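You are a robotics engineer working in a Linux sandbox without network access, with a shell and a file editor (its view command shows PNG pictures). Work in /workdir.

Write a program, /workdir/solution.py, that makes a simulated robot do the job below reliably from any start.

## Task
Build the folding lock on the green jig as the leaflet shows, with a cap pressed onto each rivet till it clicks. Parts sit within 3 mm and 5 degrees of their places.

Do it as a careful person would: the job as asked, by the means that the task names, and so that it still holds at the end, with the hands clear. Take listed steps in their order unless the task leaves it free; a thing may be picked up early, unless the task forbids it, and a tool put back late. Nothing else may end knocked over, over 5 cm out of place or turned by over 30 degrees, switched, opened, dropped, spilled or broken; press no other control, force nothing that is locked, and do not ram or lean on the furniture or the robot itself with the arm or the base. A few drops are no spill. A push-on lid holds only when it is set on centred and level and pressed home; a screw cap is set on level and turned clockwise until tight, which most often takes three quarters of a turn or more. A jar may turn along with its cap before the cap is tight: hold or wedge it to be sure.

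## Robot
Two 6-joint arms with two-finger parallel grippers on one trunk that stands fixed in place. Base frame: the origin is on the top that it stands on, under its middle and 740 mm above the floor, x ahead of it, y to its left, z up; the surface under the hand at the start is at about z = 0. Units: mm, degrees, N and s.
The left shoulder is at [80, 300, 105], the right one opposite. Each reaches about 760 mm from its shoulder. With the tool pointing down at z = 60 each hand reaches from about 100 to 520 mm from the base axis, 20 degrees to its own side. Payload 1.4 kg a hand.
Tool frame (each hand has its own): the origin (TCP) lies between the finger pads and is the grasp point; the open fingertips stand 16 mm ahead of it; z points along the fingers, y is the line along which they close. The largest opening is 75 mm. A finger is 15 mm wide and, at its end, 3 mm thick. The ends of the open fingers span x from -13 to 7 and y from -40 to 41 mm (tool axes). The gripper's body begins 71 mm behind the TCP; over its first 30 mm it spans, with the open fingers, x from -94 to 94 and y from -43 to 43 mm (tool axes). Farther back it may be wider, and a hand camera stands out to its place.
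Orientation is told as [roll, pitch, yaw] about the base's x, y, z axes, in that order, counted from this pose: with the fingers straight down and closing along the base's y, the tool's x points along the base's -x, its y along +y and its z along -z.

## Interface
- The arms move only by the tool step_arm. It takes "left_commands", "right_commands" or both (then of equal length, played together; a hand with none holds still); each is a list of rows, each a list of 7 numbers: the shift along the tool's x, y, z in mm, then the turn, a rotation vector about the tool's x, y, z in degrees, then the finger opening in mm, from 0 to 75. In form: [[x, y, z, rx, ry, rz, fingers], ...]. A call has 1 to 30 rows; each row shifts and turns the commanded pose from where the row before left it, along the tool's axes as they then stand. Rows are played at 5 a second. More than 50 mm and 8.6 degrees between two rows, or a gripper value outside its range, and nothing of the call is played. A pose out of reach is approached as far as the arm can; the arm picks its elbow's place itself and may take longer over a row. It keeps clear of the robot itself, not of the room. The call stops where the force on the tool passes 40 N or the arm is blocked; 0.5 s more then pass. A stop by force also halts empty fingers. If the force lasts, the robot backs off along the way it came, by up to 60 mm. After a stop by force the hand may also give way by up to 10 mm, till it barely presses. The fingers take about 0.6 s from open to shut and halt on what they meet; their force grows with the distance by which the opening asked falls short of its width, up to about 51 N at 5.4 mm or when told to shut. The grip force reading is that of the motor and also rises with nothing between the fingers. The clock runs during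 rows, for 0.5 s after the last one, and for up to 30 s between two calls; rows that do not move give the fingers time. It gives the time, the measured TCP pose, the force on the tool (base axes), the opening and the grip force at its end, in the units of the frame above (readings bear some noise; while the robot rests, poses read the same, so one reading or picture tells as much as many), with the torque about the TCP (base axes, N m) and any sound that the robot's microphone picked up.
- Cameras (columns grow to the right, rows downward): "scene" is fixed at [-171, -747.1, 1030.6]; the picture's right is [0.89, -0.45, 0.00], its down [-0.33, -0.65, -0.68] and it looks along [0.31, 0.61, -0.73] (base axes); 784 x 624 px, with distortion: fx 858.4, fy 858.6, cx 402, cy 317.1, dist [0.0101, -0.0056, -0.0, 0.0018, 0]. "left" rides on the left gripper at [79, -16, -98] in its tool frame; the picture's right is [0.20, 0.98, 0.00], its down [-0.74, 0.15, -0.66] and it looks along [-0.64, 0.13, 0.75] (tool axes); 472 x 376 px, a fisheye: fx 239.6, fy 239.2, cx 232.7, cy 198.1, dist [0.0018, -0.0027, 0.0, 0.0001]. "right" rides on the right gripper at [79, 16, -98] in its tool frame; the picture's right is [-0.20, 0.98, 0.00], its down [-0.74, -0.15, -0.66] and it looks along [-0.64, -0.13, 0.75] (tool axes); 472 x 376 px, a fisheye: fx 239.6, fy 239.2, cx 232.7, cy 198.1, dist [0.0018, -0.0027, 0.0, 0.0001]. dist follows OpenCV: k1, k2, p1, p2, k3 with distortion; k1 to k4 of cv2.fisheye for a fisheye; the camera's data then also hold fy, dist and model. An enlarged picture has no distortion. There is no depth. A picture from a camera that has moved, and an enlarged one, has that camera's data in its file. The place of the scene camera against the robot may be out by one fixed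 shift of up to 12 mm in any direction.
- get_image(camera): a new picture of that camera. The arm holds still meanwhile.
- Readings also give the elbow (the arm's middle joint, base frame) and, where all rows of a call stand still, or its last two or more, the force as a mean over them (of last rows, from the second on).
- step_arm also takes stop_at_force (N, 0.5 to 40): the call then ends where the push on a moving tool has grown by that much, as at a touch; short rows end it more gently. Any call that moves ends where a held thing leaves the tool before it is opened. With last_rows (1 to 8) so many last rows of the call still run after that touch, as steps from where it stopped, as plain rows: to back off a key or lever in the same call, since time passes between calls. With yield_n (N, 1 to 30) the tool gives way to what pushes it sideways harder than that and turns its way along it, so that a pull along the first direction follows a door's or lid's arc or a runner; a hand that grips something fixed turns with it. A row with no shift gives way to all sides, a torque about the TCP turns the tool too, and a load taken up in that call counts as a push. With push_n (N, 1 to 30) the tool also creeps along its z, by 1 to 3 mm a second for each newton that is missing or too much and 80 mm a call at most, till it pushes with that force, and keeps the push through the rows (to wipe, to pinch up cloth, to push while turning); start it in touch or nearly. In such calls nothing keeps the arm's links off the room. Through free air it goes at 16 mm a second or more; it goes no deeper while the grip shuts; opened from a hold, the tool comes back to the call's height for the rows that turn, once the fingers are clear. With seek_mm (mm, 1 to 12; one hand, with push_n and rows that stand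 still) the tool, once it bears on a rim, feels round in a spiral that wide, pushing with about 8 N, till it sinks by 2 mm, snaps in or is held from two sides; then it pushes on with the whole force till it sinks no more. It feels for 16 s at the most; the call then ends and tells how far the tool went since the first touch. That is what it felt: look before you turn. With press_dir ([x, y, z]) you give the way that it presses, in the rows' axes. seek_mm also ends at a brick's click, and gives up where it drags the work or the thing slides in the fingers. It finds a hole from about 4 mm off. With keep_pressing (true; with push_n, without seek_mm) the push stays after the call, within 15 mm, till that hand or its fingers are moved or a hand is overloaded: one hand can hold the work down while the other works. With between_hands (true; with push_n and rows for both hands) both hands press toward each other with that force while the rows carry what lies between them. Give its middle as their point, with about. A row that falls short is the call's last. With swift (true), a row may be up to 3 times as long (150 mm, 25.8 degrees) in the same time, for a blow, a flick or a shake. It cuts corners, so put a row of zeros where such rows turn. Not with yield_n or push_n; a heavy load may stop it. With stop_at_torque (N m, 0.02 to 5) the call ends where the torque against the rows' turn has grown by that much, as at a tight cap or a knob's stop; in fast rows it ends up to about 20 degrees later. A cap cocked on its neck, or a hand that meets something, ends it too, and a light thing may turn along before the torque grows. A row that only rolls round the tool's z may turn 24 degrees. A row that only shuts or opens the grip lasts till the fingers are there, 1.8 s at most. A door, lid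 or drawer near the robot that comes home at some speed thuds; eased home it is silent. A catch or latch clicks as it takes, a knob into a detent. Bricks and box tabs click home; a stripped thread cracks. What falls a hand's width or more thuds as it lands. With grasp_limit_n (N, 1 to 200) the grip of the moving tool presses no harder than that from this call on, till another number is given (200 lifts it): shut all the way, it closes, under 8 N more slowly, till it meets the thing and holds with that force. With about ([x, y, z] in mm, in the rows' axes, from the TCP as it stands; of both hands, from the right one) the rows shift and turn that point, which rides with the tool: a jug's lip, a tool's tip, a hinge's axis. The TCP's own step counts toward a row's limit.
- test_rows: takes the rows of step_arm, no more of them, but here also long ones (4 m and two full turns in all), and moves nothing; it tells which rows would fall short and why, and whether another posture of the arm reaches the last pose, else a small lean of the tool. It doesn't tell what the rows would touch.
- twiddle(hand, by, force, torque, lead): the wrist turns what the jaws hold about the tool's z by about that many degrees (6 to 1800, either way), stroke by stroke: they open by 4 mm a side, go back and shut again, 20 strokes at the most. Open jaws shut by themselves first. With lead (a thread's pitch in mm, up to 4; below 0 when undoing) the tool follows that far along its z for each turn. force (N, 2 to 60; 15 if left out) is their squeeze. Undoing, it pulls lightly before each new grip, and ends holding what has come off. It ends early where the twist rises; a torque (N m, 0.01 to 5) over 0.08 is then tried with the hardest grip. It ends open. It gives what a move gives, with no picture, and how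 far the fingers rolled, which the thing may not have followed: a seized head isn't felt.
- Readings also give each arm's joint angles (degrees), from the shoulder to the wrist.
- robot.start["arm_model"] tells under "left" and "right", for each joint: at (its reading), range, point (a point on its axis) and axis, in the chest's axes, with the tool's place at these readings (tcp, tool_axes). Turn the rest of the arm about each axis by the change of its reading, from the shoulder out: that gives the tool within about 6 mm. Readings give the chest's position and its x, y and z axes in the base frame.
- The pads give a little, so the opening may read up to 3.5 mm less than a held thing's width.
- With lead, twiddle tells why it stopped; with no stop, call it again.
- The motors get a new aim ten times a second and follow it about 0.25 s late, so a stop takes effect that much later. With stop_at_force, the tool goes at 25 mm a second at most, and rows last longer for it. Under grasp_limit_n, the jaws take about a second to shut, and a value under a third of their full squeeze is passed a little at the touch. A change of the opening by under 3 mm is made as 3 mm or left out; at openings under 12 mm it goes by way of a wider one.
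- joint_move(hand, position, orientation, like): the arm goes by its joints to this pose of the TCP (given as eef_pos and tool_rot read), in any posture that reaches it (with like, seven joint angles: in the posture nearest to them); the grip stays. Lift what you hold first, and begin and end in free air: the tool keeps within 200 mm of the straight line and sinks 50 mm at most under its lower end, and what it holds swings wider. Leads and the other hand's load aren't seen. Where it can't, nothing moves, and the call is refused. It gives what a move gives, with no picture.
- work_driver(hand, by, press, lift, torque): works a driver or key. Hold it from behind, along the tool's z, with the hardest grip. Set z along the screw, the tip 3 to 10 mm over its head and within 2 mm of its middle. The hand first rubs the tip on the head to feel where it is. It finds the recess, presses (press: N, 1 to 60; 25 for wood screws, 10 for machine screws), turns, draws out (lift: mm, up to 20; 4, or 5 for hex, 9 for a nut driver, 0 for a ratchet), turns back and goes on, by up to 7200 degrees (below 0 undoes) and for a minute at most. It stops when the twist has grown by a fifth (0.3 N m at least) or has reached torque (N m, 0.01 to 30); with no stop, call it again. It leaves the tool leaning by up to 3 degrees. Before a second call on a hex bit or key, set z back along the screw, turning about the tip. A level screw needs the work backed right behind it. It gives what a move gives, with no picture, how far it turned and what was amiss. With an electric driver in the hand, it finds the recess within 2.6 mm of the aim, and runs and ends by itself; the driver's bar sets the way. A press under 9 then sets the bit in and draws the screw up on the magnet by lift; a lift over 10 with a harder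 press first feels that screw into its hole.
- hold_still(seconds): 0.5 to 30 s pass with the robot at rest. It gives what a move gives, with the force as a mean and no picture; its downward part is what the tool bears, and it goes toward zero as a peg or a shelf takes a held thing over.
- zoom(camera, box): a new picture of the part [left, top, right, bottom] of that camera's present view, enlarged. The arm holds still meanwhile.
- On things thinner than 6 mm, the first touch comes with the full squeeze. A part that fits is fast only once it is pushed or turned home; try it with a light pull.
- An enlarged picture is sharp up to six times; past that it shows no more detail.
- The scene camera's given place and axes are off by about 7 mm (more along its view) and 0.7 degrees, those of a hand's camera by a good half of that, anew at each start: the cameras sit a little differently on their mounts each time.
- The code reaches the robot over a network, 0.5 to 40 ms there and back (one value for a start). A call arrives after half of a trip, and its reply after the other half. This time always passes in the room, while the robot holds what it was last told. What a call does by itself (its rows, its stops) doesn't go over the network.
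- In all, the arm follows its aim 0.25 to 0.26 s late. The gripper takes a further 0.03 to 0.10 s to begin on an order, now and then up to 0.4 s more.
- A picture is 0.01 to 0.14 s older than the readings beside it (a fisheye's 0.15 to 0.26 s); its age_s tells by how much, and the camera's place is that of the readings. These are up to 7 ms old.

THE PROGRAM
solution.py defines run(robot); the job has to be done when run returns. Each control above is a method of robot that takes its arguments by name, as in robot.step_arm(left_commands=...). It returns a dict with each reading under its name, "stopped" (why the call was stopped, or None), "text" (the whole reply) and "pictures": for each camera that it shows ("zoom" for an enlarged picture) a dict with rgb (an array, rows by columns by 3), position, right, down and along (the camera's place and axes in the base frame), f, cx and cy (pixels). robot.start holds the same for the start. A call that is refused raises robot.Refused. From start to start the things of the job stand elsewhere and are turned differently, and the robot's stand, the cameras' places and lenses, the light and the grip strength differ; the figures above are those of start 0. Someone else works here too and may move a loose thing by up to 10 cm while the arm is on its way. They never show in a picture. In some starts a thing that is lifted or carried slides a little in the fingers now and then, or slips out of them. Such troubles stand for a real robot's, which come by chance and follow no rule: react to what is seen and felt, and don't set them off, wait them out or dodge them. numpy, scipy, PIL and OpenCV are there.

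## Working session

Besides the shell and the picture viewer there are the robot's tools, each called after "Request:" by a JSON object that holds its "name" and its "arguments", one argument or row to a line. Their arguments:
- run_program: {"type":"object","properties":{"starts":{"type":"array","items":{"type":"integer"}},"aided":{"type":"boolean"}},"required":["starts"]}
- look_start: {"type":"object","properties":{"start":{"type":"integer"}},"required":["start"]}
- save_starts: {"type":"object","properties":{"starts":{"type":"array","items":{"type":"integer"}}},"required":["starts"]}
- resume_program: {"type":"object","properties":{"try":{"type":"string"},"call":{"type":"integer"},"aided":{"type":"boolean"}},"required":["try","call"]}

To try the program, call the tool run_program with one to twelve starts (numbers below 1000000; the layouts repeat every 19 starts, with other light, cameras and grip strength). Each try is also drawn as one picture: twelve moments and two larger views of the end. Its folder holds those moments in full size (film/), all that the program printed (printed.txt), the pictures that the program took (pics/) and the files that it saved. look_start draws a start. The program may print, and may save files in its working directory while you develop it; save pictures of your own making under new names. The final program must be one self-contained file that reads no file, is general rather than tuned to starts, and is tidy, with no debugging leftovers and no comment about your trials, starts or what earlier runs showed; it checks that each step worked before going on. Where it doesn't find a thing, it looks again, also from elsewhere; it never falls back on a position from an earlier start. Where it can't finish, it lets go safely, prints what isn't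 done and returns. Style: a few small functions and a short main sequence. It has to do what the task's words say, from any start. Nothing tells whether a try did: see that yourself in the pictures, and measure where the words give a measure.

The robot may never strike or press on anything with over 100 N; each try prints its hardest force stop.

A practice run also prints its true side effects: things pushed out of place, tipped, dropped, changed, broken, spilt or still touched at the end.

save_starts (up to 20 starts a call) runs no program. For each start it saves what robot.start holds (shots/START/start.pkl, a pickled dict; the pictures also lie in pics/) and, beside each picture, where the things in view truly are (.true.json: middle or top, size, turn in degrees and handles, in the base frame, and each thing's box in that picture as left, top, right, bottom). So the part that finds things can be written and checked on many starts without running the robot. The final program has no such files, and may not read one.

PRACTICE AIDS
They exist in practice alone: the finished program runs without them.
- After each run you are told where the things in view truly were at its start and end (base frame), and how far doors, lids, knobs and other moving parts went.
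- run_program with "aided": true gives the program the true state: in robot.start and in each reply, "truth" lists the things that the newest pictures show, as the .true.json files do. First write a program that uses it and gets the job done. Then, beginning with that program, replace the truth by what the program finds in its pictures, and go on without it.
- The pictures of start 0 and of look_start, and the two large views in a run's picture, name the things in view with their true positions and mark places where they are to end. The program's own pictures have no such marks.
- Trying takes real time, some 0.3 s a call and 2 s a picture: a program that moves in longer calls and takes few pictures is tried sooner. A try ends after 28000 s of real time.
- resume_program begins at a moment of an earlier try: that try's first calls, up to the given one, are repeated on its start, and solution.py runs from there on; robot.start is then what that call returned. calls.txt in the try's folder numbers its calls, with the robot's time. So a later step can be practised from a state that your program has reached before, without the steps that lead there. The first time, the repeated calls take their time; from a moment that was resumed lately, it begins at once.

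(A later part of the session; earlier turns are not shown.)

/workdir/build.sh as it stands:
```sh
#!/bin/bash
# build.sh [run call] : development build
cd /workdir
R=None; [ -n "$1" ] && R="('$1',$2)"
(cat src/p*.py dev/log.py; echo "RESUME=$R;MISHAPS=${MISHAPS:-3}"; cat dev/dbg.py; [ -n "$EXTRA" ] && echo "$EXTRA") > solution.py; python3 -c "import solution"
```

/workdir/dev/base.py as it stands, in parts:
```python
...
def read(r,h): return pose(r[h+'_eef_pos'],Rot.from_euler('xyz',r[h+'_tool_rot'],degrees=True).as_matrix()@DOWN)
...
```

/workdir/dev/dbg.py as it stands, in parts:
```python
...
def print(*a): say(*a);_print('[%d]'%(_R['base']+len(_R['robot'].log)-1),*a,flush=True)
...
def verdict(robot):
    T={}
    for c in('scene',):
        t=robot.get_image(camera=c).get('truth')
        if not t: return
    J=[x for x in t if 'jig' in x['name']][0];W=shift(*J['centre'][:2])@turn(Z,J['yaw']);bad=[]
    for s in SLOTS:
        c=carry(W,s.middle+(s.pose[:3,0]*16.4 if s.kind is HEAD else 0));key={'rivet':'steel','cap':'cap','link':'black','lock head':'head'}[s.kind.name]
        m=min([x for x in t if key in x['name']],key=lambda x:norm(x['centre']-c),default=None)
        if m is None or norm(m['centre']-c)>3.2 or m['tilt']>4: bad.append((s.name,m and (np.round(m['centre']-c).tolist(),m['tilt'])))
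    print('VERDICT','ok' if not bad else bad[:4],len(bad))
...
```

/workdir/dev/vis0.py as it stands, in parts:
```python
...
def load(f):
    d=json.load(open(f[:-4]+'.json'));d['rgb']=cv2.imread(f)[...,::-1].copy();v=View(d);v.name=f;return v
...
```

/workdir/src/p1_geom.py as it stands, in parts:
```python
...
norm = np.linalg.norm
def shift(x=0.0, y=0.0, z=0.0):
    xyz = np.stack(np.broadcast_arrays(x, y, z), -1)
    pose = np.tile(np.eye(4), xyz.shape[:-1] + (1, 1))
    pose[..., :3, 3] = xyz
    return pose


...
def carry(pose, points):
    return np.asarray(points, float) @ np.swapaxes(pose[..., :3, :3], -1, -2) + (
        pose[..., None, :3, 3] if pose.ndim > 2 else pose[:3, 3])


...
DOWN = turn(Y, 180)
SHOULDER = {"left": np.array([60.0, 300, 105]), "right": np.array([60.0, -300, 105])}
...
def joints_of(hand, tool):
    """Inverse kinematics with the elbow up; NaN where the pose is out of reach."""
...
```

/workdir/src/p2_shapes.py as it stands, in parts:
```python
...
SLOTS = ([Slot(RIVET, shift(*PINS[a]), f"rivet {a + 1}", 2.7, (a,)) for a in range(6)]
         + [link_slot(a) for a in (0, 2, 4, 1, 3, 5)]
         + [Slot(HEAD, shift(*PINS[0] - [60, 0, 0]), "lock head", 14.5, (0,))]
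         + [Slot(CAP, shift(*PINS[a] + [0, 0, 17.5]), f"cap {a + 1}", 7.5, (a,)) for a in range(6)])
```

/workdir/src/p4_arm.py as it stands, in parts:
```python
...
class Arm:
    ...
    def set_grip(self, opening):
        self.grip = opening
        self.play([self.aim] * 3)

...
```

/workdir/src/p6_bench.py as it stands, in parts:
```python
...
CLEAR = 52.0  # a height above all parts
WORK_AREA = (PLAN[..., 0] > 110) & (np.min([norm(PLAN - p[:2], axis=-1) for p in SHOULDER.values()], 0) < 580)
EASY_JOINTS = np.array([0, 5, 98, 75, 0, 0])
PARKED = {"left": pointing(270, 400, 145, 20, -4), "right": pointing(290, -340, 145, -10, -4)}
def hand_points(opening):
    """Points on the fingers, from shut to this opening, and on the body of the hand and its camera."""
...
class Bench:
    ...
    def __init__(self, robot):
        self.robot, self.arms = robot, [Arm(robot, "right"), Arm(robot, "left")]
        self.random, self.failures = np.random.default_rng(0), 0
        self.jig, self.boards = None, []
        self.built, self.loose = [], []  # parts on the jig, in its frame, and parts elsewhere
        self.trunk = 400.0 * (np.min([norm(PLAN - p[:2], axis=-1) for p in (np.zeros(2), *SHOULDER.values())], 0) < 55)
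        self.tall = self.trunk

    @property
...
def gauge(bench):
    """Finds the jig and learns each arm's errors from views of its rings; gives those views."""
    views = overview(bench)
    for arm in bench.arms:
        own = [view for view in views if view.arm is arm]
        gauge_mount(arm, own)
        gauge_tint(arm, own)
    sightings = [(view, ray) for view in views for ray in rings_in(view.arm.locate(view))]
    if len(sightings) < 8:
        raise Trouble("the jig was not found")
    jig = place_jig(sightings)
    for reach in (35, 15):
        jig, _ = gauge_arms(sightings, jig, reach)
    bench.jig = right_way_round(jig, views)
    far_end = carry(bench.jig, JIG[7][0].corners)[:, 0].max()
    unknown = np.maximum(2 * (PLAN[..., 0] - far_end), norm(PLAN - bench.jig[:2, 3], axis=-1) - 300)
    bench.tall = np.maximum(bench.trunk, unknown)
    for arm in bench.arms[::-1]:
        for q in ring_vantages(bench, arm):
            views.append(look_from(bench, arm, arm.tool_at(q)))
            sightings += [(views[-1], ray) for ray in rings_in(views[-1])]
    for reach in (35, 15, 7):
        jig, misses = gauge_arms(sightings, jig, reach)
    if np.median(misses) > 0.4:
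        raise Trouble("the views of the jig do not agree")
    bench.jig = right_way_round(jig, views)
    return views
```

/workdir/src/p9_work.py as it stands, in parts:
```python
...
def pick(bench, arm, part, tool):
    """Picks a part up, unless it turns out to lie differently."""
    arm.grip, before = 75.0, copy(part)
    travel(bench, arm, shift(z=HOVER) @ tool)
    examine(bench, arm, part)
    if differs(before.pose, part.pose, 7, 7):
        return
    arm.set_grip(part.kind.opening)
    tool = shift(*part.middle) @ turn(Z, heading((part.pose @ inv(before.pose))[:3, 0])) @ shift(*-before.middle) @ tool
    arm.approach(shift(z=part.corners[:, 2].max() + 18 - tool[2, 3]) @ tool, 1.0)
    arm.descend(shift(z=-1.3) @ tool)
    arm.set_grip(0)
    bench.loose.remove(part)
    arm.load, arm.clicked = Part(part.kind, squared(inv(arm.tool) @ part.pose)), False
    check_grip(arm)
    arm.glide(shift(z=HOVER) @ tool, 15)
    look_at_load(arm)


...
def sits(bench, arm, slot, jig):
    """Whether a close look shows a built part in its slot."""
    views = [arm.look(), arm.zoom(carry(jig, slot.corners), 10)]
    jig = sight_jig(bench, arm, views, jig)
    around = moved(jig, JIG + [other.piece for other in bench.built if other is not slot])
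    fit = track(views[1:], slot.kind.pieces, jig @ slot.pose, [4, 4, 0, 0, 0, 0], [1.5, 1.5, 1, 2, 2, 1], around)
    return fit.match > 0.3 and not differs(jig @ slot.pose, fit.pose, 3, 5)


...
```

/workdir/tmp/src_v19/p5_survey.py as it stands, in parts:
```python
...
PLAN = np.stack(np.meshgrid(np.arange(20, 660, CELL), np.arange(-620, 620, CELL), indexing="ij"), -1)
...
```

View /workdir/tmp/o.png

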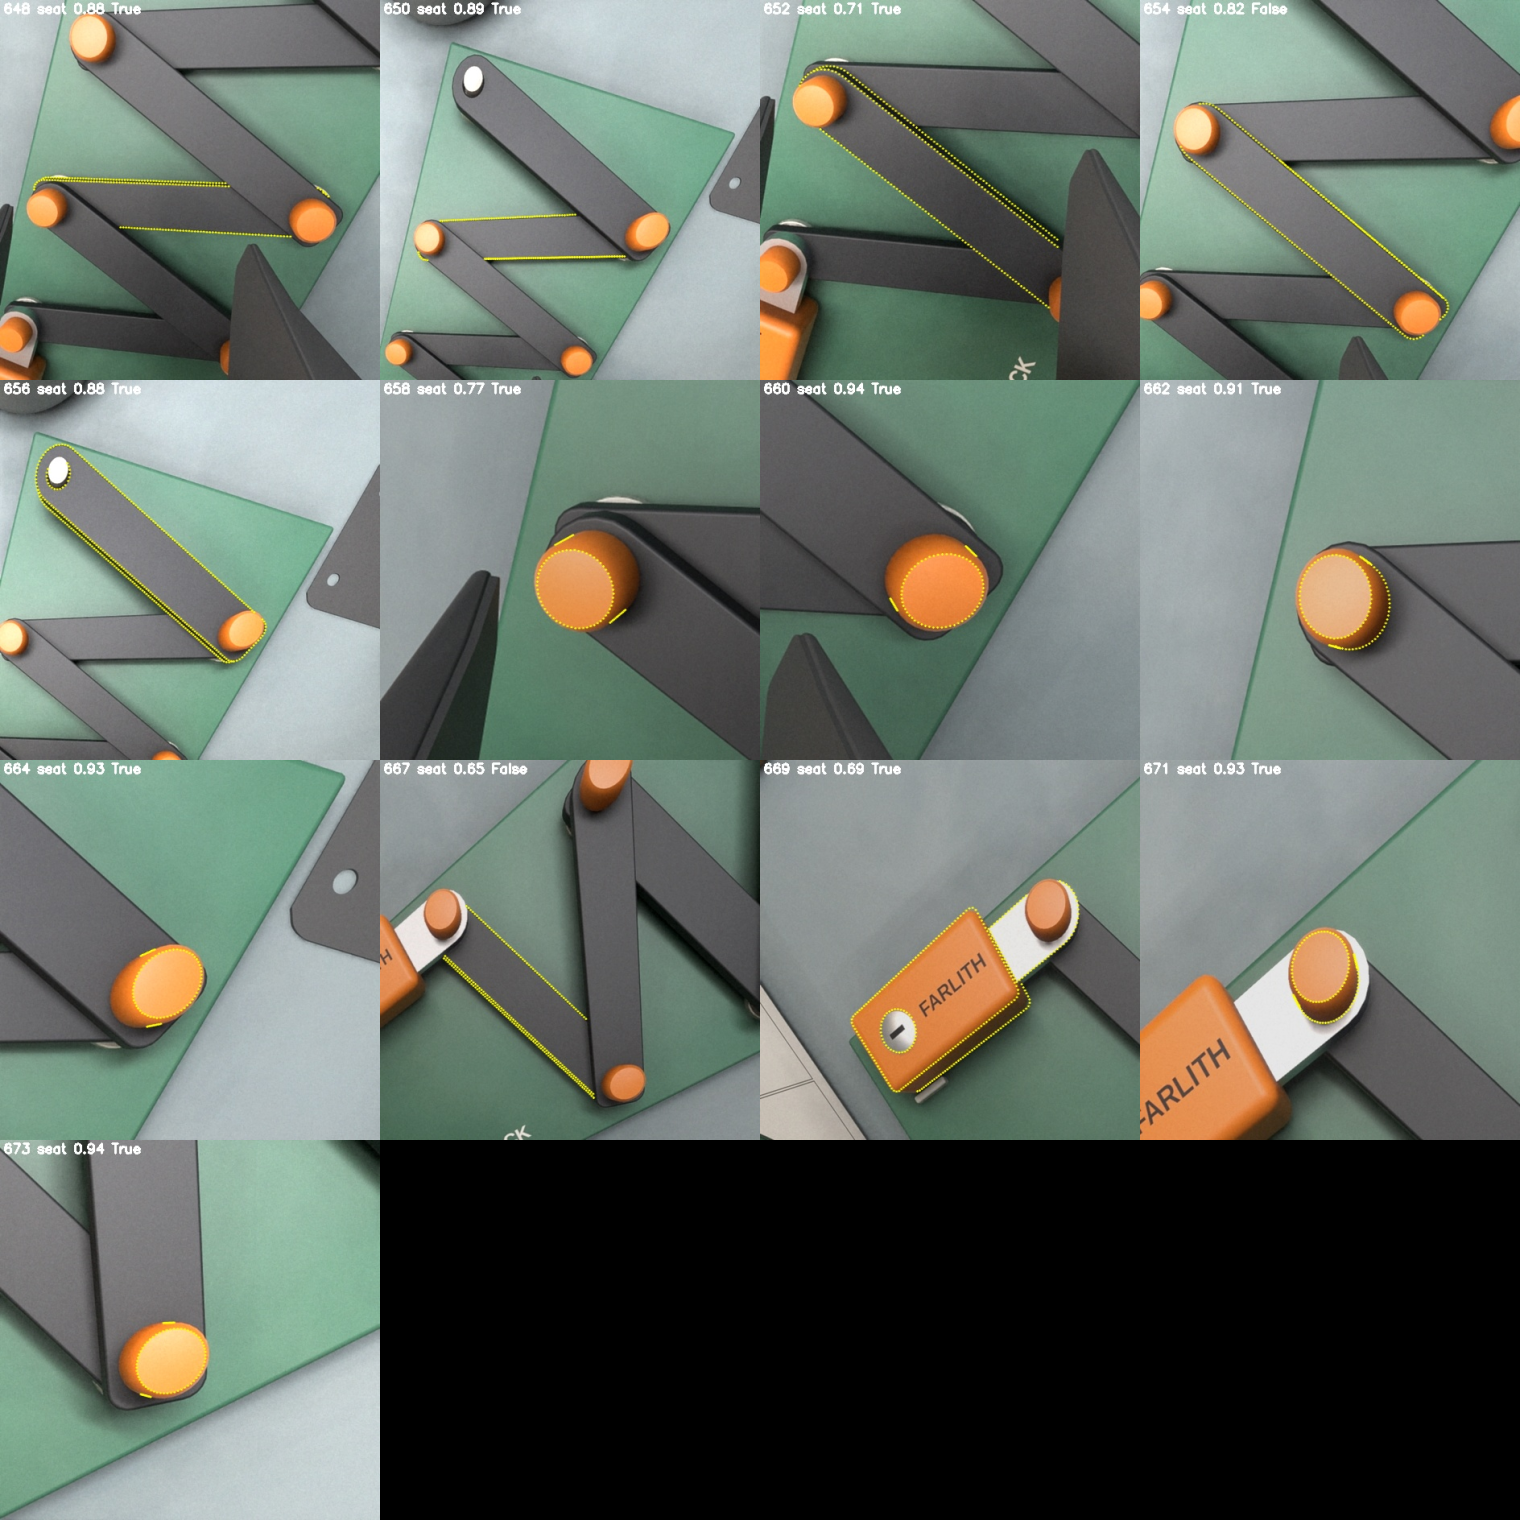

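```bash
cd /workdir; cat > dev/t2.py <<'E'
exec(open('dev/lib.py').read())
L=pickle.load(open('runs/020_start38/log.pkl','rb'))
r=L[602-445][2];h='right'
p=shift(*r[h+'_eef_pos']);p[:3,:3]=Rotation.from_euler('xyz',r[h+'_tool_rot'],degrees=True).as_matrix();p=p@DOWN
print(r['stopped'],len(L[602-445][1]['right_commands']),r[h+'_eef_pos'],r[h+'_tool_rot'],joints_of(h,p),r[h+'_contact_force'])
P=hand_points(75);W=carry(p,P);d=norm(W[:,:2]-SHOULDER[h][:2],axis=1)
for i in np.argsort(d)[:6]: print(P[i],W[i],d[i])
r=L[601-445][2];
E
python3 dev/t2.py
```

```text
stopped in row 18 (right hand): the arm was blocked (arm near the robot's body); the commanded pose is now the measured one 19 [208.0, -287.0, 82.9] [-0.9, 12.3, -99.0] [-25.12 -24.98 136.61  72.72  11.55 -73.34] [0.2, -0.1, 0.2]
[-21.15 -62.5  -62.  ] [ 141.91 -311.04  139.92] 82.64781523339578
[-30.37 -62.5  -62.  ] [ 140.5  -319.94  137.96] 82.9301662808329
[-11.94 -62.5  -62.  ] [ 143.32 -302.15  141.89] 83.3435501285167
[-39.59 -62.5  -62.  ] [ 139.09 -328.83  135.99] 84.18076203957631
[ -2.72 -62.5  -62.  ] [ 144.72 -293.25  143.85] 84.99335523956996
[-48.81 -62.5  -62.  ] [ 137.68 -337.73  134.03] 86.35754754186262
```

```bash
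cd /workdir; python3 - <<'E'
def sub(f,a,b):
    s=open(f).read();assert s.count(a)==1,(f,a,s.count(a));open(f,'w').write(s.replace(a,b))
w='src/p9_work.py'
sub(w,'[1.5, 1.5, 1, 2, 2, 1], around)','[1.5, 1.5, 0.4, 0.7, 0.7, 1], around)')
sub(w,'arm.grip, before = 75.0, copy(part)','arm.grip, before = part.kind.opening, copy(part)')
sub(w,'''        return
    arm.set_grip(part.kind.opening)
''','''        return
''')
sub('src/p6_bench.py','''        self.trunk = 400.0 * (np.min([norm(PLAN - p[:2], axis=-1) for p in (np.zeros(2), *SHOULDER.values())], 0) < 55)
        self.tall = self.trunk
''','''        self.tall = TRUNK
''')
sub('src/p6_bench.py','''WORK_AREA = (PLAN[..., 0] > 110) & (np.min([norm(PLAN - p[:2], axis=-1) for p in SHOULDER.values()], 0) < 580)
''','''FROM_SHOULDER = np.min([norm(PLAN - p[:2], axis=-1) for p in SHOULDER.values()], 0)
TRUNK = np.maximum(400.0 * (np.minimum(FROM_SHOULDER, norm(PLAN, axis=-1)) < 55), 165 * (FROM_SHOULDER < 80))
WORK_AREA = (PLAN[..., 0] > 110) & (FROM_SHOULDER < 580)
''')
sub('dev/dbg.py','    for s in SLOTS:\n','    for s in SLOTS[6:]:\n')
E
sed -i 's/bench\.trunk/TRUNK/' src/*.py; MISHAPS=6 ./build.sh
```

```text
(no output)
```

Request:
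{"name": "run_program", "arguments": {
  "starts": [58,59,60,61,62,63,64,65],
  "aided": true
}}

```text
start 58: the program ran to its end; ended at 1412 s after 972 calls; force stops 0; side effects: none; picture: runs/021_start58/film.png
truly, at the start (base frame, mm): green link jig middle [355.0, 65.0, 19.0], turned -90.0 degrees; steel rivet middle [289.0, -315.0, 22.0], turned -42.0 degrees; steel rivet middle [266.0, -254.0, 22.0], turned -114.0 degrees; steel rivet middle [301.0, -375.0, 7.0], turned -145.0 degrees; steel rivet middle [474.0, -226.0, 22.0], turned 119.0 degrees; steel rivet middle [302.0, -205.0, 22.0], turned 25.0 degrees; steel rivet middle [394.0, -345.0, 22.0], turned -57.0 degrees; black link middle [255.0, 385.0, 21.0], turned -90.0 degrees; black link middle [303.0, 385.0, 21.0], turned -90.0 degrees; black link middle [351.0, 385.0, 21.0], turned -90.0 degrees; black link middle [399.0, 385.0, 21.0], turned -90.0 degrees; black link middle [447.0, 385.0, 21.0], turned -90.0 degrees; black link middle [495.0, 385.0, 21.0], turned -90.0 degrees; orange lock head middle [493.0, -340.0, 24.0], turned -22.0 degrees; orange rivet cap middle [242.0, -343.0, 15.0], turned -80.0 degrees; orange rivet cap middle [194.0, -383.0, 9.0], turned 150.0 degrees
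truly, at the end (base frame, mm): green link jig middle [355.0, 65.0, 19.0], turned -90.0 degrees; black link middle [355.0, 117.0, 22.0], turned -162.0 degrees; black link middle [355.0, 77.0, 29.0], turned -19.0 degrees; black link middle [355.0, 37.0, 22.0], turned -162.0 degrees; black link middle [355.0, -43.0, 22.0], turned -162.0 degrees; black link middle [355.0, -83.0, 29.0], turned -19.0 degrees; black link middle [355.0, -3.0, 29.0], turned -19.0 degrees; orange lock head middle [415.0, 181.0, 29.0], turned -90.0 degrees; orange rivet cap middle [295.0, 98.0, 39.0], turned -169.0 degrees; orange rivet cap middle [414.0, -23.0, 39.0], turned 76.0 degrees; orange rivet cap middle [415.0, 137.0, 39.0], turned -74.0 degrees; orange rivet cap middle [415.0, 57.0, 39.0], turned 82.0 degrees; orange rivet cap middle [295.0, -63.0, 39.0], turned 136.0 degrees; orange rivet cap middle [295.0, 17.0, 39.0], turned 115.0 degrees; link board middle [375.0, 385.0, 9.0], turned -90.0 degrees; rivet board middle [365.0, -258.0, 5.0], turned -91.0 degrees
[774] Trouble: there is no cap within reach
[968] faulty []
[971] built 19 t 1397 real 1780
[972] VERDICT ok 0

start 59: the program crashed; ended at 873 s after 531 calls; force stops 0; side effects: none; picture: runs/021_start59/film.png
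truly, at the start (base frame, mm): green link jig middle [305.0, 115.0, 19.0], turned -90.0 degrees; steel rivet middle [271.0, -179.0, 22.0], turned 121.0 degrees; steel rivet middle [291.0, -297.0, 22.0], turned -28.0 degrees; steel rivet middle [326.0, -325.0, 7.0], turned -174.0 degrees; steel rivet middle [253.0, -324.0, 7.0], turned 41.0 degrees; steel rivet middle [496.0, -122.0, 7.0], turned -73.0 degrees; steel rivet middle [378.0, -265.0, 22.0], turned -33.0 degrees; black link middle [205.0, 435.0, 21.0], turned -90.0 degrees; black link middle [253.0, 435.0, 21.0], turned -90.0 degrees; black link middle [301.0, 435.0, 21.0], turned -90.0 degrees; black link middle [349.0, 435.0, 21.0], turned -90.0 degrees; black link middle [397.0, 435.0, 21.0], turned -90.0 degrees; black link middle [445.0, 435.0, 21.0], turned -90.0 degrees; orange lock head middle [437.0, -205.0, 24.0], turned -90.0 degrees; orange rivet cap middle [293.0, -136.0, 15.0], turned 115.0 degrees; orange rivet cap middle [308.0, -190.0, 15.0], turned -54.0 degrees
truly, at the end (base frame, mm): green link jig middle [305.0, 115.0, 19.0], turned -90.0 degrees; steel rivet middle [365.0, 187.0, 27.0], turned -178.0 degrees; steel rivet middle [245.0, 147.0, 27.0], turned 171.0 degrees; steel rivet middle [326.0, -325.0, 7.0], turned -174.0 degrees; steel rivet middle [118.0, 55.0, 7.0], turned -72.0 degrees; steel rivet middle [496.0, -122.0, 7.0], turned -73.0 degrees; steel rivet middle [365.0, 107.0, 27.0], turned 29.0 degrees; black link middle [205.0, 435.0, 21.0], turned -90.0 degrees; black link middle [253.0, 435.0, 21.0], turned -90.0 degrees; black link middle [301.0, 435.0, 21.0], turned -90.0 degrees; black link middle [349.0, 435.0, 21.0], turned -90.0 degrees; black link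 middle [397.0, 435.0, 21.0], turned -90.0 degrees; black link middle [445.0, 435.0, 21.0], turned -90.0 degrees; orange lock head middle [437.0, -205.0, 24.0], turned -90.0 degrees; orange rivet cap middle [293.0, -136.0, 15.0], turned 115.0 degrees; orange rivet cap middle [308.0, -190.0, 15.0], turned -54.0 degrees
[357] Trouble: no rivet came nearer to its place
[402] Trouble: a rivet is no longer where it was
[476] Trouble: a rivet is no longer where it was
Traceback (most recent call last):
  File "solution.py", line 1698, in run
    work(bench,MISHAPS)
    ~~~~^^^^^^^^^^^^^^^
  File "solution.py", line 1563, in work
    scan(bench)
    ~~~~^^^^^^^
  File "solution.py", line 1692, in scan
    save_state(bench,'scan');_scan(bench);say('scan missing',[missing(bench,k) for k in _K.values()],'real %.0f'%(_time.time()-_R['t0']))
                             ~~~~~^^^^^^^
  File "solution.py", line 1210, in scan
    find_large_parts(bench, views)
    ~~~~~~~~~~~~~~~~^^^^^^^^^^^^^^
  File "solution.py", line 1188, in find_large_parts
    admit(bench, [(kind, recognise(bench, closest(views, carry(p, [0, 0, 20]), 3), kind, p, 20)) for p in places])
                         ~~~~~~~~~^^^^^^^^^^^^^^^^^^^^^^^^^^^^^^^^^^^^^^^^^^^^^^^^^^^^^^^^^^^^^
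  File "solution.py", line 1631, in recognise
    f=_recognise(bench,views,kind,place,reach);_R['rec']=(views,f);return f
  File "solution.py", line 1146, in recognise
    best = max([Fit(place)] + [fit for fit in fits if looks_like(views[0], kind, fit.pose)], key=lambda fit: fit.evidence)
                                                                 ~~~~~^^^
IndexError: list index out of range

start 60: the program ran to its end; ended at 1665 s after 945 calls; force stops 0; side effects: none; picture: runs/021_start60/film.png
truly, at the start (base frame, mm): green link jig middle [305.0, 15.0, 19.0], turned -90.0 degrees; steel rivet middle [244.0, -221.0, 22.0], turned -70.0 degrees; steel rivet middle [189.0, -187.0, 7.0], turned -5.0 degrees; steel rivet middle [459.0, -408.0, 13.0], turned 23.0 degrees; steel rivet middle [209.0, -320.0, 22.0], turned -18.0 degrees; steel rivet middle [302.0, -425.0, 7.0], turned 39.0 degrees; steel rivet middle [262.0, -410.0, 13.0], turned 25.0 degrees; black link middle [205.0, 335.0, 21.0], turned -90.0 degrees; black link middle [253.0, 335.0, 21.0], turned -90.0 degrees; black link middle [301.0, 335.0, 21.0], turned -90.0 degrees; black link middle [349.0, 335.0, 21.0], turned -90.0 degrees; black link middle [397.0, 335.0, 21.0], turned -90.0 degrees; black link middle [445.0, 335.0, 21.0], turned -90.0 degrees; orange lock head middle [465.0, -259.0, 24.0], turned -31.0 degrees; orange rivet cap middle [294.0, -264.0, 15.0], turned 170.0 degrees; orange rivet cap middle [253.0, -349.0, 15.0], turned 101.0 degrees
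truly, at the end (base frame, mm): green link jig middle [305.0, 15.0, 19.0], turned -90.0 degrees; steel rivet middle [365.0, 87.0, 27.0], turned -86.0 degrees; steel rivet middle [365.0, -73.0, 27.0], turned 68.0 degrees; steel rivet middle [365.0, 7.0, 27.0], turned -5.0 degrees; steel rivet middle [245.0, -33.0, 27.0], turned 83.0 degrees; steel rivet middle [95.0, -80.0, 7.0], turned -38.0 degrees; steel rivet middle [245.0, 47.0, 27.0], turned 98.0 degrees; black link middle [205.0, 335.0, 21.0], turned -90.0 degrees; black link middle [253.0, 335.0, 21.0], turned -90.0 degrees; black link middle [301.0, 335.0, 21.0], turned -90.0 degrees; black link middle [349.0, 335.0, 21.0], turned -90.0 degrees; black link middle [397.0, 335.0, 21.0], turned -90.0 degrees; black link middle [445.0, 335.0, 21.0], turned -90.0 degrees; orange lock head middle [465.0, -259.0, 24.0], turned -31.0 degrees; orange rivet cap middle [294.0, -264.0, 15.0], turned 169.0 degrees; orange rivet cap middle [253.0, -349.0, 15.0], turned 101.0 degrees
[192] Trouble: a rivet is no longer where it was
[396] Trouble: a rivet is no longer where it was
[602] Trouble: a rivet is no longer where it was
[741] Trouble: a rivet is no longer where it was
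[891] Trouble: the arm fell short
[941] Trouble: the arm fell short
[944] built 5 t 1665 real 1627
[945] VERDICT [('link 1', ([-4.0, 268.0, 0.0], 0)), ('link 3', ([-4.0, 348.0, 0.0], 0)), ('link 5', ([-4.0, 428.0, 0.0], 0)), ('link 2', ([-4.0, 308.0, -7.0], 0))] 13

start 61: the program ran to its end; ended at 1162 s after 724 calls; force stops 0; side effects: none; picture: runs/021_start61/film.png
truly, at the start (base frame, mm): green link jig middle [305.0, 15.0, 19.0], turned -90.0 degrees; steel rivet middle [184.0, -409.0, 13.0], turned -36.0 degrees; steel rivet middle [197.0, -273.0, 22.0], turned 14.0 degrees; steel rivet middle [273.0, -410.0, 13.0], turned 170.0 degrees; steel rivet middle [361.0, -271.0, 22.0], turned -16.0 degrees; steel rivet middle [484.0, -231.0, 13.0], turned 22.0 degrees; steel rivet middle [269.0, -354.0, 22.0], turned 73.0 degrees; black link middle [205.0, 335.0, 21.0], turned -90.0 degrees; black link middle [253.0, 335.0, 21.0], turned -90.0 degrees; black link middle [301.0, 335.0, 21.0], turned -90.0 degrees; black link middle [349.0, 335.0, 21.0], turned -90.0 degrees; black link middle [397.0, 335.0, 21.0], turned -90.0 degrees; black link middle [445.0, 335.0, 21.0], turned -90.0 degrees; orange lock head middle [472.0, -316.0, 25.0], turned -163.0 degrees; orange rivet cap middle [375.0, -375.0, 15.0], turned -3.0 degrees; orange rivet cap middle [267.0, -226.0, 15.0], turned 159.0 degrees
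truly, at the end (base frame, mm): green link jig middle [305.0, 15.0, 19.0], turned -90.0 degrees; steel rivet middle [245.0, -33.0, 27.0], turned 24.0 degrees; steel rivet middle [365.0, -73.0, 27.0], turned 60.0 degrees; steel rivet middle [365.0, 7.0, 27.0], turned 34.0 degrees; steel rivet middle [366.0, 87.0, 27.0], turned 33.0 degrees; steel rivet middle [245.0, -113.0, 27.0], turned 111.0 degrees; steel rivet middle [245.0, 48.0, 27.0], turned 146.0 degrees; black link middle [306.0, -93.0, 22.0], turned -162.0 degrees; black link middle [306.0, 67.0, 22.0], turned -162.0 degrees; black link middle [331.0, 296.0, 21.0], turned -89.0 degrees; black link middle [305.0, -52.0, 29.0], turned -19.0 degrees; black link middle [306.0, -13.0, 22.0], turned -162.0 degrees; black link middle [305.0, 27.0, 29.0], turned -19.0 degrees; orange lock head middle [472.0, -316.0, 25.0], turned -164.0 degrees; orange rivet cap middle [375.0, -375.0, 15.0], turned -3.0 degrees; orange rivet cap middle [267.0, -226.0, 15.0], turned 159.0 degrees
[295] Trouble: stopped in row 5 (left hand): the held thing left the tool; the commanded pose is now the measured one
[296] Trouble: the link is not between the fingers
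[383] Trouble: the link is not between the fingers
[557] Trouble: stopped in row 5 (left hand): the held thing left the tool; the commanded pose is now the measured one
[558] Trouble: the link is not between the fingers
[720] Trouble: there is no link within reach
[723] built 11 t 1123 real 1194
[724] VERDICT [('link 6', ([1.0, 40.0, -6.0], 0)), ('lock head', ([107.0, -447.0, -4.0], 10)), ('cap 1', ([-98.0, -313.0, -23.0], 0)), ('cap 2', ([22.0, -273.0, -23.0], 0))] 8

start 62: the program ran to its end; ended at 2046 s after 1299 calls; force stops 0; side effects: none; picture: runs/021_start62/film.png
truly, at the start (base frame, mm): green link jig middle [355.0, 65.0, 19.0], turned -90.0 degrees; steel rivet middle [362.0, -254.0, 22.0], turned 26.0 degrees; steel rivet middle [380.0, -303.0, 22.0], turned 145.0 degrees; steel rivet middle [226.0, -134.0, 7.0], turned 178.0 degrees; steel rivet middle [504.0, -171.0, 22.0], turned -95.0 degrees; steel rivet middle [332.0, -163.0, 22.0], turned -112.0 degrees; steel rivet middle [449.0, -200.0, 22.0], turned 60.0 degrees; black link middle [255.0, 385.0, 21.0], turned -90.0 degrees; black link middle [303.0, 385.0, 21.0], turned -90.0 degrees; black link middle [351.0, 385.0, 21.0], turned -90.0 degrees; black link middle [399.0, 385.0, 21.0], turned -90.0 degrees; black link middle [447.0, 385.0, 21.0], turned -90.0 degrees; black link middle [495.0, 385.0, 21.0], turned -90.0 degrees; orange lock head middle [510.0, -325.0, 24.0], turned 163.0 degrees; orange rivet cap middle [325.0, -252.0, 15.0], turned -128.0 degrees; orange rivet cap middle [283.0, -379.0, 6.0], turned -66.0 degrees
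truly, at the end (base frame, mm): green link jig middle [355.0, 65.0, 19.0], turned -90.0 degrees; black link middle [355.0, 116.0, 22.0], turned -162.0 degrees; black link middle [355.0, -43.0, 22.0], turned -161.0 degrees; black link middle [355.0, 37.0, 22.0], turned -162.0 degrees; black link middle [355.0, 77.0, 29.0], turned -18.0 degrees; black link middle [355.0, -3.0, 29.0], turned -19.0 degrees; black link middle [355.0, -83.0, 29.0], turned -19.0 degrees; orange lock head middle [415.0, 181.0, 29.0], turned -90.0 degrees; orange rivet cap middle [415.0, 137.0, 39.0], turned 152.0 degrees; orange rivet cap middle [295.0, -63.0, 39.0], turned 59.0 degrees; orange rivet cap middle [415.0, -23.0, 39.0], turned 174.0 degrees; orange rivet cap middle [295.0, 97.0, 39.0], turned 36.0 degrees; orange rivet cap middle [415.0, 57.0, 39.0], turned -76.0 degrees; orange rivet cap middle [295.0, 18.0, 39.0], turned 31.0 degrees; link board middle [375.0, 385.0, 9.0], turned -90.0 degrees; rivet board middle [375.0, -255.0, 5.0], turned -90.0 degrees
[181] Trouble: a rivet is no longer where it was
[467] Trouble: a rivet is no longer where it was
[602] Trouble: there is no rivet within reach
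[1295] faulty []
[1298] built 19 t 2032 real 2549
[1299] VERDICT ok 0

start 63: the program ran to its end; ended at 2267 s after 1333 calls; force stops 0; side effects: none; picture: runs/021_start63/film.png
truly, at the start (base frame, mm): green link jig middle [355.0, 165.0, 19.0], turned -90.0 degrees; steel rivet middle [263.0, -281.0, 7.0], turned 141.0 degrees; steel rivet middle [427.0, -248.0, 22.0], turned 111.0 degrees; steel rivet middle [345.0, -240.0, 22.0], turned -71.0 degrees; steel rivet middle [399.0, -115.0, 22.0], turned 161.0 degrees; steel rivet middle [418.0, -41.0, 7.0], turned 158.0 degrees; steel rivet middle [308.0, -43.0, 7.0], turned -12.0 degrees; black link middle [255.0, 485.0, 21.0], turned -90.0 degrees; black link middle [303.0, 485.0, 21.0], turned -90.0 degrees; black link middle [351.0, 485.0, 21.0], turned -90.0 degrees; black link middle [399.0, 485.0, 21.0], turned -90.0 degrees; black link middle [447.0, 485.0, 21.0], turned -90.0 degrees; black link middle [495.0, 485.0, 21.0], turned -90.0 degrees; orange lock head middle [546.0, -203.0, 20.0], turned -50.0 degrees; orange rivet cap middle [231.0, -200.0, 15.0], turned -180.0 degrees; orange rivet cap middle [266.0, -121.0, 15.0], turned -144.0 degrees
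truly, at the end (base frame, mm): green link jig middle [355.0, 165.0, 19.0], turned -90.0 degrees; steel rivet middle [295.0, 118.0, 27.0], turned -101.0 degrees; steel rivet middle [415.0, 157.0, 27.0], turned 137.0 degrees; steel rivet middle [295.0, 197.0, 27.0], turned -156.0 degrees; steel rivet middle [415.0, 237.0, 27.0], turned 68.0 degrees; steel rivet middle [415.0, 78.0, 27.0], turned 123.0 degrees; steel rivet middle [295.0, 38.0, 27.0], turned -78.0 degrees; black link middle [355.0, 218.0, 22.0], turned -162.0 degrees; black link middle [355.0, 137.0, 22.0], turned -162.0 degrees; black link middle [356.0, 98.0, 29.0], turned -19.0 degrees; black link middle [355.0, 58.0, 22.0], turned -162.0 degrees; black link middle [355.0, 177.0, 29.0], turned -19.0 degrees; black link middle [176.0, -17.0, 4.0], turned 31.0 degrees; orange lock head middle [546.0, -203.0, 20.0], turned -50.0 degrees; orange rivet cap middle [231.0, -200.0, 15.0], turned -180.0 degrees; orange rivet cap middle [266.0, -121.0, 15.0], turned -143.0 degrees
[177] Trouble: a rivet is no longer where it was
[296] Trouble: a rivet is no longer where it was
[516] Trouble: a rivet is no longer where it was
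[674] Trouble: a rivet is no longer where it was
[967] Trouble: a rivet is no longer where it was
[1330] Trouble: stopped in row 5 (right hand): the held thing left the tool; the commanded pose is now the measured one
[1332] built 11 t 2267 real 2296
[1333] VERDICT [('link 6', ([0.0, 41.0, -6.0], 0)), ('lock head', ([131.0, -484.0, -9.0], 11)), ('cap 1', ([-149.0, -358.0, -23.0], 0)), ('cap 2', ([-29.0, -318.0, -23.0], 0))] 8

start 64: the program ran to its end; ended at 651 s after 424 calls; force stops 0; side effects: link bar4 is still touched; picture: runs/021_start64/film.png
truly, at the start (base frame, mm): green link jig middle [311.0, -111.0, 19.0], turned -177.0 degrees; steel rivet middle [391.0, -427.0, 22.0], turned -179.0 degrees; steel rivet middle [300.0, -456.0, 22.0], turned -115.0 degrees; steel rivet middle [324.0, -388.0, 22.0], turned 120.0 degrees; steel rivet middle [536.0, -355.0, 7.0], turned -51.0 degrees; steel rivet middle [425.0, -322.0, 22.0], turned 70.0 degrees; steel rivet middle [331.0, -310.0, 22.0], turned -146.0 degrees; black link middle [255.0, 285.0, 21.0], turned -90.0 degrees; black link middle [303.0, 285.0, 21.0], turned -90.0 degrees; black link middle [351.0, 285.0, 21.0], turned -90.0 degrees; black link middle [399.0, 285.0, 21.0], turned -90.0 degrees; black link middle [447.0, 285.0, 21.0], turned -90.0 degrees; black link middle [495.0, 285.0, 21.0], turned -90.0 degrees; orange lock head middle [476.0, -363.0, 24.0], turned -86.0 degrees; orange rivet cap middle [492.0, -250.0, 6.0], turned 10.0 degrees; orange rivet cap middle [326.0, -268.0, 6.0], turned 137.0 degrees
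truly, at the end (base frame, mm): green link jig middle [311.0, -111.0, 19.0], turned -177.0 degrees; steel rivet middle [227.0, -175.0, 27.0], turned -100.0 degrees; steel rivet middle [386.0, -167.0, 27.0], turned -64.0 degrees; steel rivet middle [307.0, -171.0, 27.0], turned -35.0 degrees; steel rivet middle [180.0, -58.0, 27.0], turned 78.0 degrees; steel rivet middle [260.0, -53.0, 27.0], turned 132.0 degrees; steel rivet middle [340.0, -50.0, 27.0], turned 54.0 degrees; black link middle [204.0, -117.0, 22.0], turned 112.0 degrees; black link middle [303.0, 285.0, 21.0], turned -90.0 degrees; black link middle [284.0, -112.0, 22.0], turned 112.0 degrees; black link middle [364.0, -109.0, 22.0], turned 112.0 degrees; black link middle [272.0, 403.0, 138.0], turned -160.0 degrees; black link middle [495.0, 285.0, 21.0], turned -90.0 degrees; orange lock head middle [476.0, -363.0, 24.0], turned -86.0 degrees; orange rivet cap middle [492.0, -250.0, 6.0], turned 10.0 degrees; orange rivet cap middle [326.0, -268.0, 6.0], turned 137.0 degrees
[416] Trouble: there is no place for the link
[417] Trouble: there is no place for the link
[418] Trouble: there is no place for the link
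[419] Trouble: there is no place for the link
[420] Trouble: there is no place for the link
[421] Trouble: there is no place for the link
[423] built 9 t 566 real 632
[424] VERDICT [('link 2', ([-39.0, -2.0, -6.0], 0)), ('link 4', ([-39.0, -2.0, -6.0], 0)), ('link 6', ([41.0, 2.0, -6.0], 0)), ('lock head', ([46.0, -198.0, -5.0], 0))] 10

start 65: the program ran to its end; ended at 1669 s after 1064 calls; force stops 0; side effects: link cap0 is still touched; picture: runs/021_start65/film.png
truly, at the start (base frame, mm): green link jig middle [355.0, 65.0, 19.0], turned -90.0 degrees; steel rivet middle [332.0, -348.0, 22.0], turned 154.0 degrees; steel rivet middle [345.0, -256.0, 22.0], turned -173.0 degrees; steel rivet middle [355.0, -202.0, 22.0], turned -110.0 degrees; steel rivet middle [494.0, -337.0, 22.0], turned 37.0 degrees; steel rivet middle [237.0, -378.0, 7.0], turned 178.0 degrees; steel rivet middle [430.0, -215.0, 22.0], turned 161.0 degrees; black link middle [255.0, 385.0, 21.0], turned -90.0 degrees; black link middle [303.0, 385.0, 21.0], turned -90.0 degrees; black link middle [351.0, 385.0, 21.0], turned -90.0 degrees; black link middle [399.0, 385.0, 21.0], turned -90.0 degrees; black link middle [447.0, 385.0, 21.0], turned -90.0 degrees; black link middle [495.0, 385.0, 21.0], turned -90.0 degrees; orange lock head middle [487.0, -255.0, 24.0], turned -90.0 degrees; orange rivet cap middle [477.0, -130.0, 6.0], turned -129.0 degrees; orange rivet cap middle [240.0, -162.0, 15.0], turned 47.0 degrees
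truly, at the end (base frame, mm): green link jig middle [355.0, 65.0, 19.0], turned -90.0 degrees; steel rivet middle [295.0, 17.0, 27.0], turned 16.0 degrees; steel rivet middle [414.0, -23.0, 27.0], turned 146.0 degrees; steel rivet middle [295.0, -63.0, 27.0], turned 29.0 degrees; black link middle [356.0, 37.0, 22.0], turned -162.0 degrees; black link middle [355.0, 117.0, 22.0], turned -161.0 degrees; black link middle [354.0, -43.0, 22.0], turned -162.0 degrees; black link middle [355.0, 77.0, 29.0], turned -18.0 degrees; black link middle [355.0, -3.0, 29.0], turned -19.0 degrees; black link middle [355.0, -83.0, 29.0], turned -19.0 degrees; orange lock head middle [415.0, 182.0, 29.0], turned -90.0 degrees; orange rivet cap middle [92.0, 68.0, 66.0], turned 57.0 degrees; orange rivet cap middle [415.0, 137.0, 39.0], turned -99.0 degrees; orange rivet cap middle [415.0, 57.0, 39.0], turned 47.0 degrees; orange rivet cap middle [295.0, 97.0, 39.0], turned -157.0 degrees; orange rivet cap middle [414.0, -23.0, 39.0], turned 177.0 degrees
[170] Trouble: a rivet is no longer where it was
[408] Trouble: a rivet is no longer where it was
[1049] Trouble: the arm fell short
[1052] Trouble: the arm fell short
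[1055] Trouble: the arm fell short
[1058] Trouble: the arm fell short
[1063] built 18 t 1630 real 2078
[1064] VERDICT [('cap 4', ([0.0, 80.0, 1.0], 0)), ('cap 6', ([119.0, 40.0, 1.0], 0))] 2
```

```bash
cd /workdir; cat > dev/l.sh <<'E'
#!/bin/bash
# l.sh run from to [exclude]
awk -v a=$2 -v b=$3 '{n=substr($1,2)+0} n>=a&&n<=b' /workdir/runs/$1/dbg.txt | grep -v "${4:-approach\|descend\|jig \|admit}" | sed 's/  */ /g' | cut -c1-110
E
chmod +x dev/l.sh; dev/l.sh 021_start59 225 480 | head -90
```

```text
[229] hold 0.58 w8.4 [ 0.13 0.07 -0.23 -0.07 0.04 -0.02]
[235] hold 0.59 w8.4 [ 0.12 -0.07 -0.14 0.07 -0. 0.02]
[237] push 3: gap -0.2 [-0.85 -0.05] [-0.5, -0.6, 4.2] w8.4
[242] seat rivet 3 OK 0.79 115 [ 0.24 -0.19 0.07 -0.47 -0.49 0.02]
[242] pick right rivet [ 263.06 -319.62 6.43] tilt 99 ypr [-89. -3. 15.]
[245] examine 0.63 [-1.22 -0.47 1.93 -0.43 0.19 -0.07]
[252] hold 0.75 w8.4 [ 0.18 0.08 -0.71 -0.01 -0.67 -0.13]
[252] down right [ 89.37 -123.86 8.56] tilt 99 ypr [-30. 4. -0.]
[254] hold 0.68 w8.4 [ 0.09 -0. -0.11 0.01 0.09 0.15]
[259] pick right rivet [ 100. -130. 6.62] tilt 99 ypr [-30. 33. 0.]
[261] examine 0.53 [-0.31 2.16 1.98 1.44 0.2 0.22]
[266] hold 0.52 w8.7 [ 0.1 0. 0.53 0.01 -0.11 -0.09]
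[266] down right [99.37 76.14 8.56] tilt 99 ypr [-30. 27. -0.]
[268] hold 0.52 w8.7 [-0.08 -0.02 0.17 -0.01 -0.1 0.04]
[275] pick right rivet [110. 70. 6.62] tilt 99 ypr [-30. 33. 0.]
[277] examine 0.29 [-0.3 2.53 1.51 -2.47 -0.08 -0.39]
[287] hold 0.57 w8.4 [-0.22 0.06 1.16 0. 0.59 -0.01]
[287] down right [99.37 76.14 8.56] tilt 99 ypr [-30. 26. -0.]
[289] hold 0.53 w8.4 [-0.11 0.04 -0.01 0. 0.53 -0.02]
[294] pick right rivet [110. 70. 6.62] tilt 99 ypr [-30. 33. 0.]
[296] examine 0.45 [-0.16 -2.44 0.92 -1. -0.34 -0.15]
[305] hold 0.50 w8.7 [ 0.09 -0.19 0.81 0.01 0.83 -0.04]
[305] down right [99.37 76.14 8.56] tilt 99 ypr [-30. 26. -0.]
[307] hold 0.51 w8.7 [-0.05 -0.02 0.13 0. 0.24 -0.01]
[312] pick right rivet [110. 70. 6.62] tilt 99 ypr [-30. 33. 0.]
[314] examine 0.36 [-0.01 -0.02 -0.11 -2.23 0.06 -0.34]
[322] hold 0.51 w8.4 [-0.38 0.18 1.28 -0.01 0.66 0.04]
[322] down right [99.37 76.14 8.56] tilt 99 ypr [-30. 27. 0.]
[324] hold 0.56 w8.4 [-0.13 -0.04 0.18 0. 0.07 -0.01]
[329] pick right rivet [110. 70. 6.62] tilt 99 ypr [-30. 33. 0.]
[331] examine 0.33 [-0.18 7.46 0.95 4.82 -0.27 0.75]
[331] pick right rivet [114.01 75.09 6.71] tilt 99 ypr [-35. 33. -0.]
[333] examine 0.47 [ 0.26 -3.54 -0.4 -0.29 0.38 -0.04]
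[341] hold 0.51 w8.7 [-0.11 0.1 0.88 -0. 0.63 0.01]
[341] down right [99.37 76.14 8.56] tilt 99 ypr [-30. 26. 0.]
[343] hold 0.55 w8.7 [-0.16 -0.03 0.27 -0. -0.15 0.02]
[348] pick right rivet [110. 70. 6.62] tilt 99 ypr [-30. 33. 0.]
[350] examine 0.48 [ 0.08 -0.21 1.02 0.11 0.25 0.01]
[357] hold 0.51 w8.7 [ 0.3 -0.23 1.04 0.02 0.64 -0.1 ]
[357] Trouble: no rivet came nearer to its place
[358] down right [ 99.37 -153.86 8.56] tilt 99 ypr [-30. 26. -0.]
[360] hold 0.47 w8.7 [-0.08 0.06 0. 0.01 -0.23 -0.07]
[365] pick right rivet [ 110. -160. 6.62] tilt 99 ypr [-30. 33. 0.]
[367] examine 0.52 [-0.2 0.06 1.54 -0.09 0.16 -0.02]
[374] hold 0.57 w8.4 [-0.27 -0.02 -0.1 0.01 0.07 -0.06]
[374] down right [99.37 86.14 8.56] tilt 99 ypr [-30. 33. -0.]
[376] hold 0.51 w8.4 [-0.09 -0. 0.02 -0.02 0.71 0.1 ]
[380] pick right rivet [110. 80. 6.62] tilt 99 ypr [-30. 33. 0.]
[382] examine 0.32 [ 0.01 -4.21 0.09 -7.03 -0.11 -1.11]
[382] pick left rivet [108.65 77.67 6.61] tilt 99 ypr [-23. 33. 0.]
[385] examine 0.30 [-0.03 0.6 -0.98 0.46 -0.26 0.07]
[394] hold 0.41 w8.4 [ 1.09 0.49 0.58 0.01 0.54 -0.06]
[394] down left [109.37 53.86 8.56] tilt 99 ypr [30. 27. -0.]
[396] hold 0.60 w8.4 [ 0.08 0.03 -0.24 -0.01 2.17 0.08]
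[400] pick left rivet [120. 60. 6.62] tilt 99 ypr [30. 33. 0.]
[402] examine 0.23 [-1.52 1.74 9.32 88.03 0.06 14. ]
[402] Trouble: a rivet is no longer where it was
[407] seat rivet 1 OK 0.65 116 [-0.04 -0.1 -0.09 -0.19 0.12 0. ]
[409] seat rivet 2 OK 0.85 115 [-0.1 -0.46 -0.03 -0.22 -0.06 0.02]
[411] seat rivet 3 OK 0.82 113 [-0.56 -1.2 0.07 0.2 -0.13 -0.01]
[474] scan missing [0, 0, 0, 0] real 831
[474] pick left rivet [119.65 59.51 6.23] tilt 98 ypr [32. 32. 0.]
[476] examine 0.22 [-0.73 -5.14 1.26 -5.12 0.68 -0.83]
[476] Trouble: a rivet is no longer where it was
```

```bash
cd /workdir; cat > dev/m2.py <<'E'
import sys,glob,cv2,numpy as np
# m2.py size run:call:pattern ...
S=int(sys.argv[1]);fs=[]
for a in sys.argv[2:]:
    run,calls,pat=a.split(':')
    for c in calls.split(','): fs+=sorted(glob.glob(f'/workdir/runs/{run}/dbg/{int(c):04d}_{pat}*.jpg'))
cols=1520//S;ims=[cv2.imread(f) for f in fs];ims=[cv2.resize(i,None,fx=S/max(i.shape),fy=S/max(i.shape),interpolation=cv2.INTER_AREA) for i in ims]
h=max(i.shape[0] for i in ims);M=np.zeros((-(-len(ims)//cols)*h,cols*S,3),np.uint8)
for n,i in enumerate(ims): r,c=divmod(n,cols);M[r*h:r*h+i.shape[0],c*S:c*S+i.shape[1]]=i
cv2.imwrite('/workdir/tmp/o.png',M);print(len(fs))
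E
for s in 60 62 63 65; do grep -B2 "Trouble: a rivet is no" runs/021_start$s/dbg.txt | grep -v Trouble | grep "pick\|exam" | sed 's/  */ /g' | cut -c1-90; done
python3 dev/m2.py 300 021_start59:245,277,314,402,476:exam 021_start60:192,396,602,741:exam 021_start62:181,467:exam 021_start63:177,296,516,674,967:exam 021_start65:170,408:exam
```

```text
[189] pick left rivet [247.39 52.48 31.27] tilt 8 ypr [-121. -1. 2.]
[192] examine 0.21 [-11.48 -2.98 2.72 -8.29 95.02 17.2 ]
[394] pick right rivet [368.1 14.21 14.58] tilt 129 ypr [-59. 21. -3.]
[396] examine 0.22 [ -7.69 -12.86 10.41 -121.94 -18.34 -53.49]
[600] pick left rivet [110. 90. 6.62] tilt 99 ypr [30. 33. 0.]
[602] examine 0.00 [ 6.53 -0. 13.46 -0. -99. 0. ]
[738] pick right rivet [120. 140. 6.62] tilt 99 ypr [-30. 33. 0.]
[741] examine 0.28 [ -3.99 7.63 25.61 173.43 0.02 27.66]
[179] pick left rivet [295.39 97.88 32.48] tilt 14 ypr [-73. -2. 1.]
[181] examine 0.00 [ -2.74 7.14 -19.14 12.69 4.95 -0.55]
[464] pick left rivet [295.83 -63.93 15.71] tilt 138 ypr [-119. -12. 6.]
[467] examine 0.29 [ -7.14 3.46 10.54 138.48 -17.2 71.87]
[174] pick left rivet [309.73 185.32 31.95] tilt 8 ypr [94. 4. -1.]
[177] examine 0.22 [-13.51 -1.04 3.36 11.03 96.85 -21.09]
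[294] pick left rivet [312.39 186.37 30.67] tilt 13 ypr [-3. 0. 5.]
[296] examine 0.22 [ -1.14 -13.34 4.96 -107.44 56.81 68.84]
[514] pick left rivet [424.82 146.3 15.09] tilt 126 ypr [-84. -6. 1.]
[516] examine 0.28 [ -6.28 0.61 8.61 144.8 -23.5 57.55]
[671] pick right rivet [ 256.44 -291.18 6.64] tilt 99 ypr [-93. -3. -0.]
[674] examine 0.29 [-0.21 1.87 0.24 3.03 0.25 0.49]
[965] pick left rivet [399.96 421.12 15.49] tilt 99 ypr [-2. -3. -0.]
[967] examine 0.00 [ 15.29 -0.01 14.88 -0.02 -99.13 -0.02]
[168] pick left rivet [287.15 98.11 33.01] tilt 10 ypr [-87. -4. 1.]
[170] examine 0.23 [ -1.02 4.66 2.63 77.21 86.95 -54.12]
[406] pick right rivet [410.89 -23.92 20.26] tilt 99 ypr [23. -3. 0.]
[408] examine 0.25 [ 7.1 1. 6.74 -0.17 -98.45 0.52]
18
```

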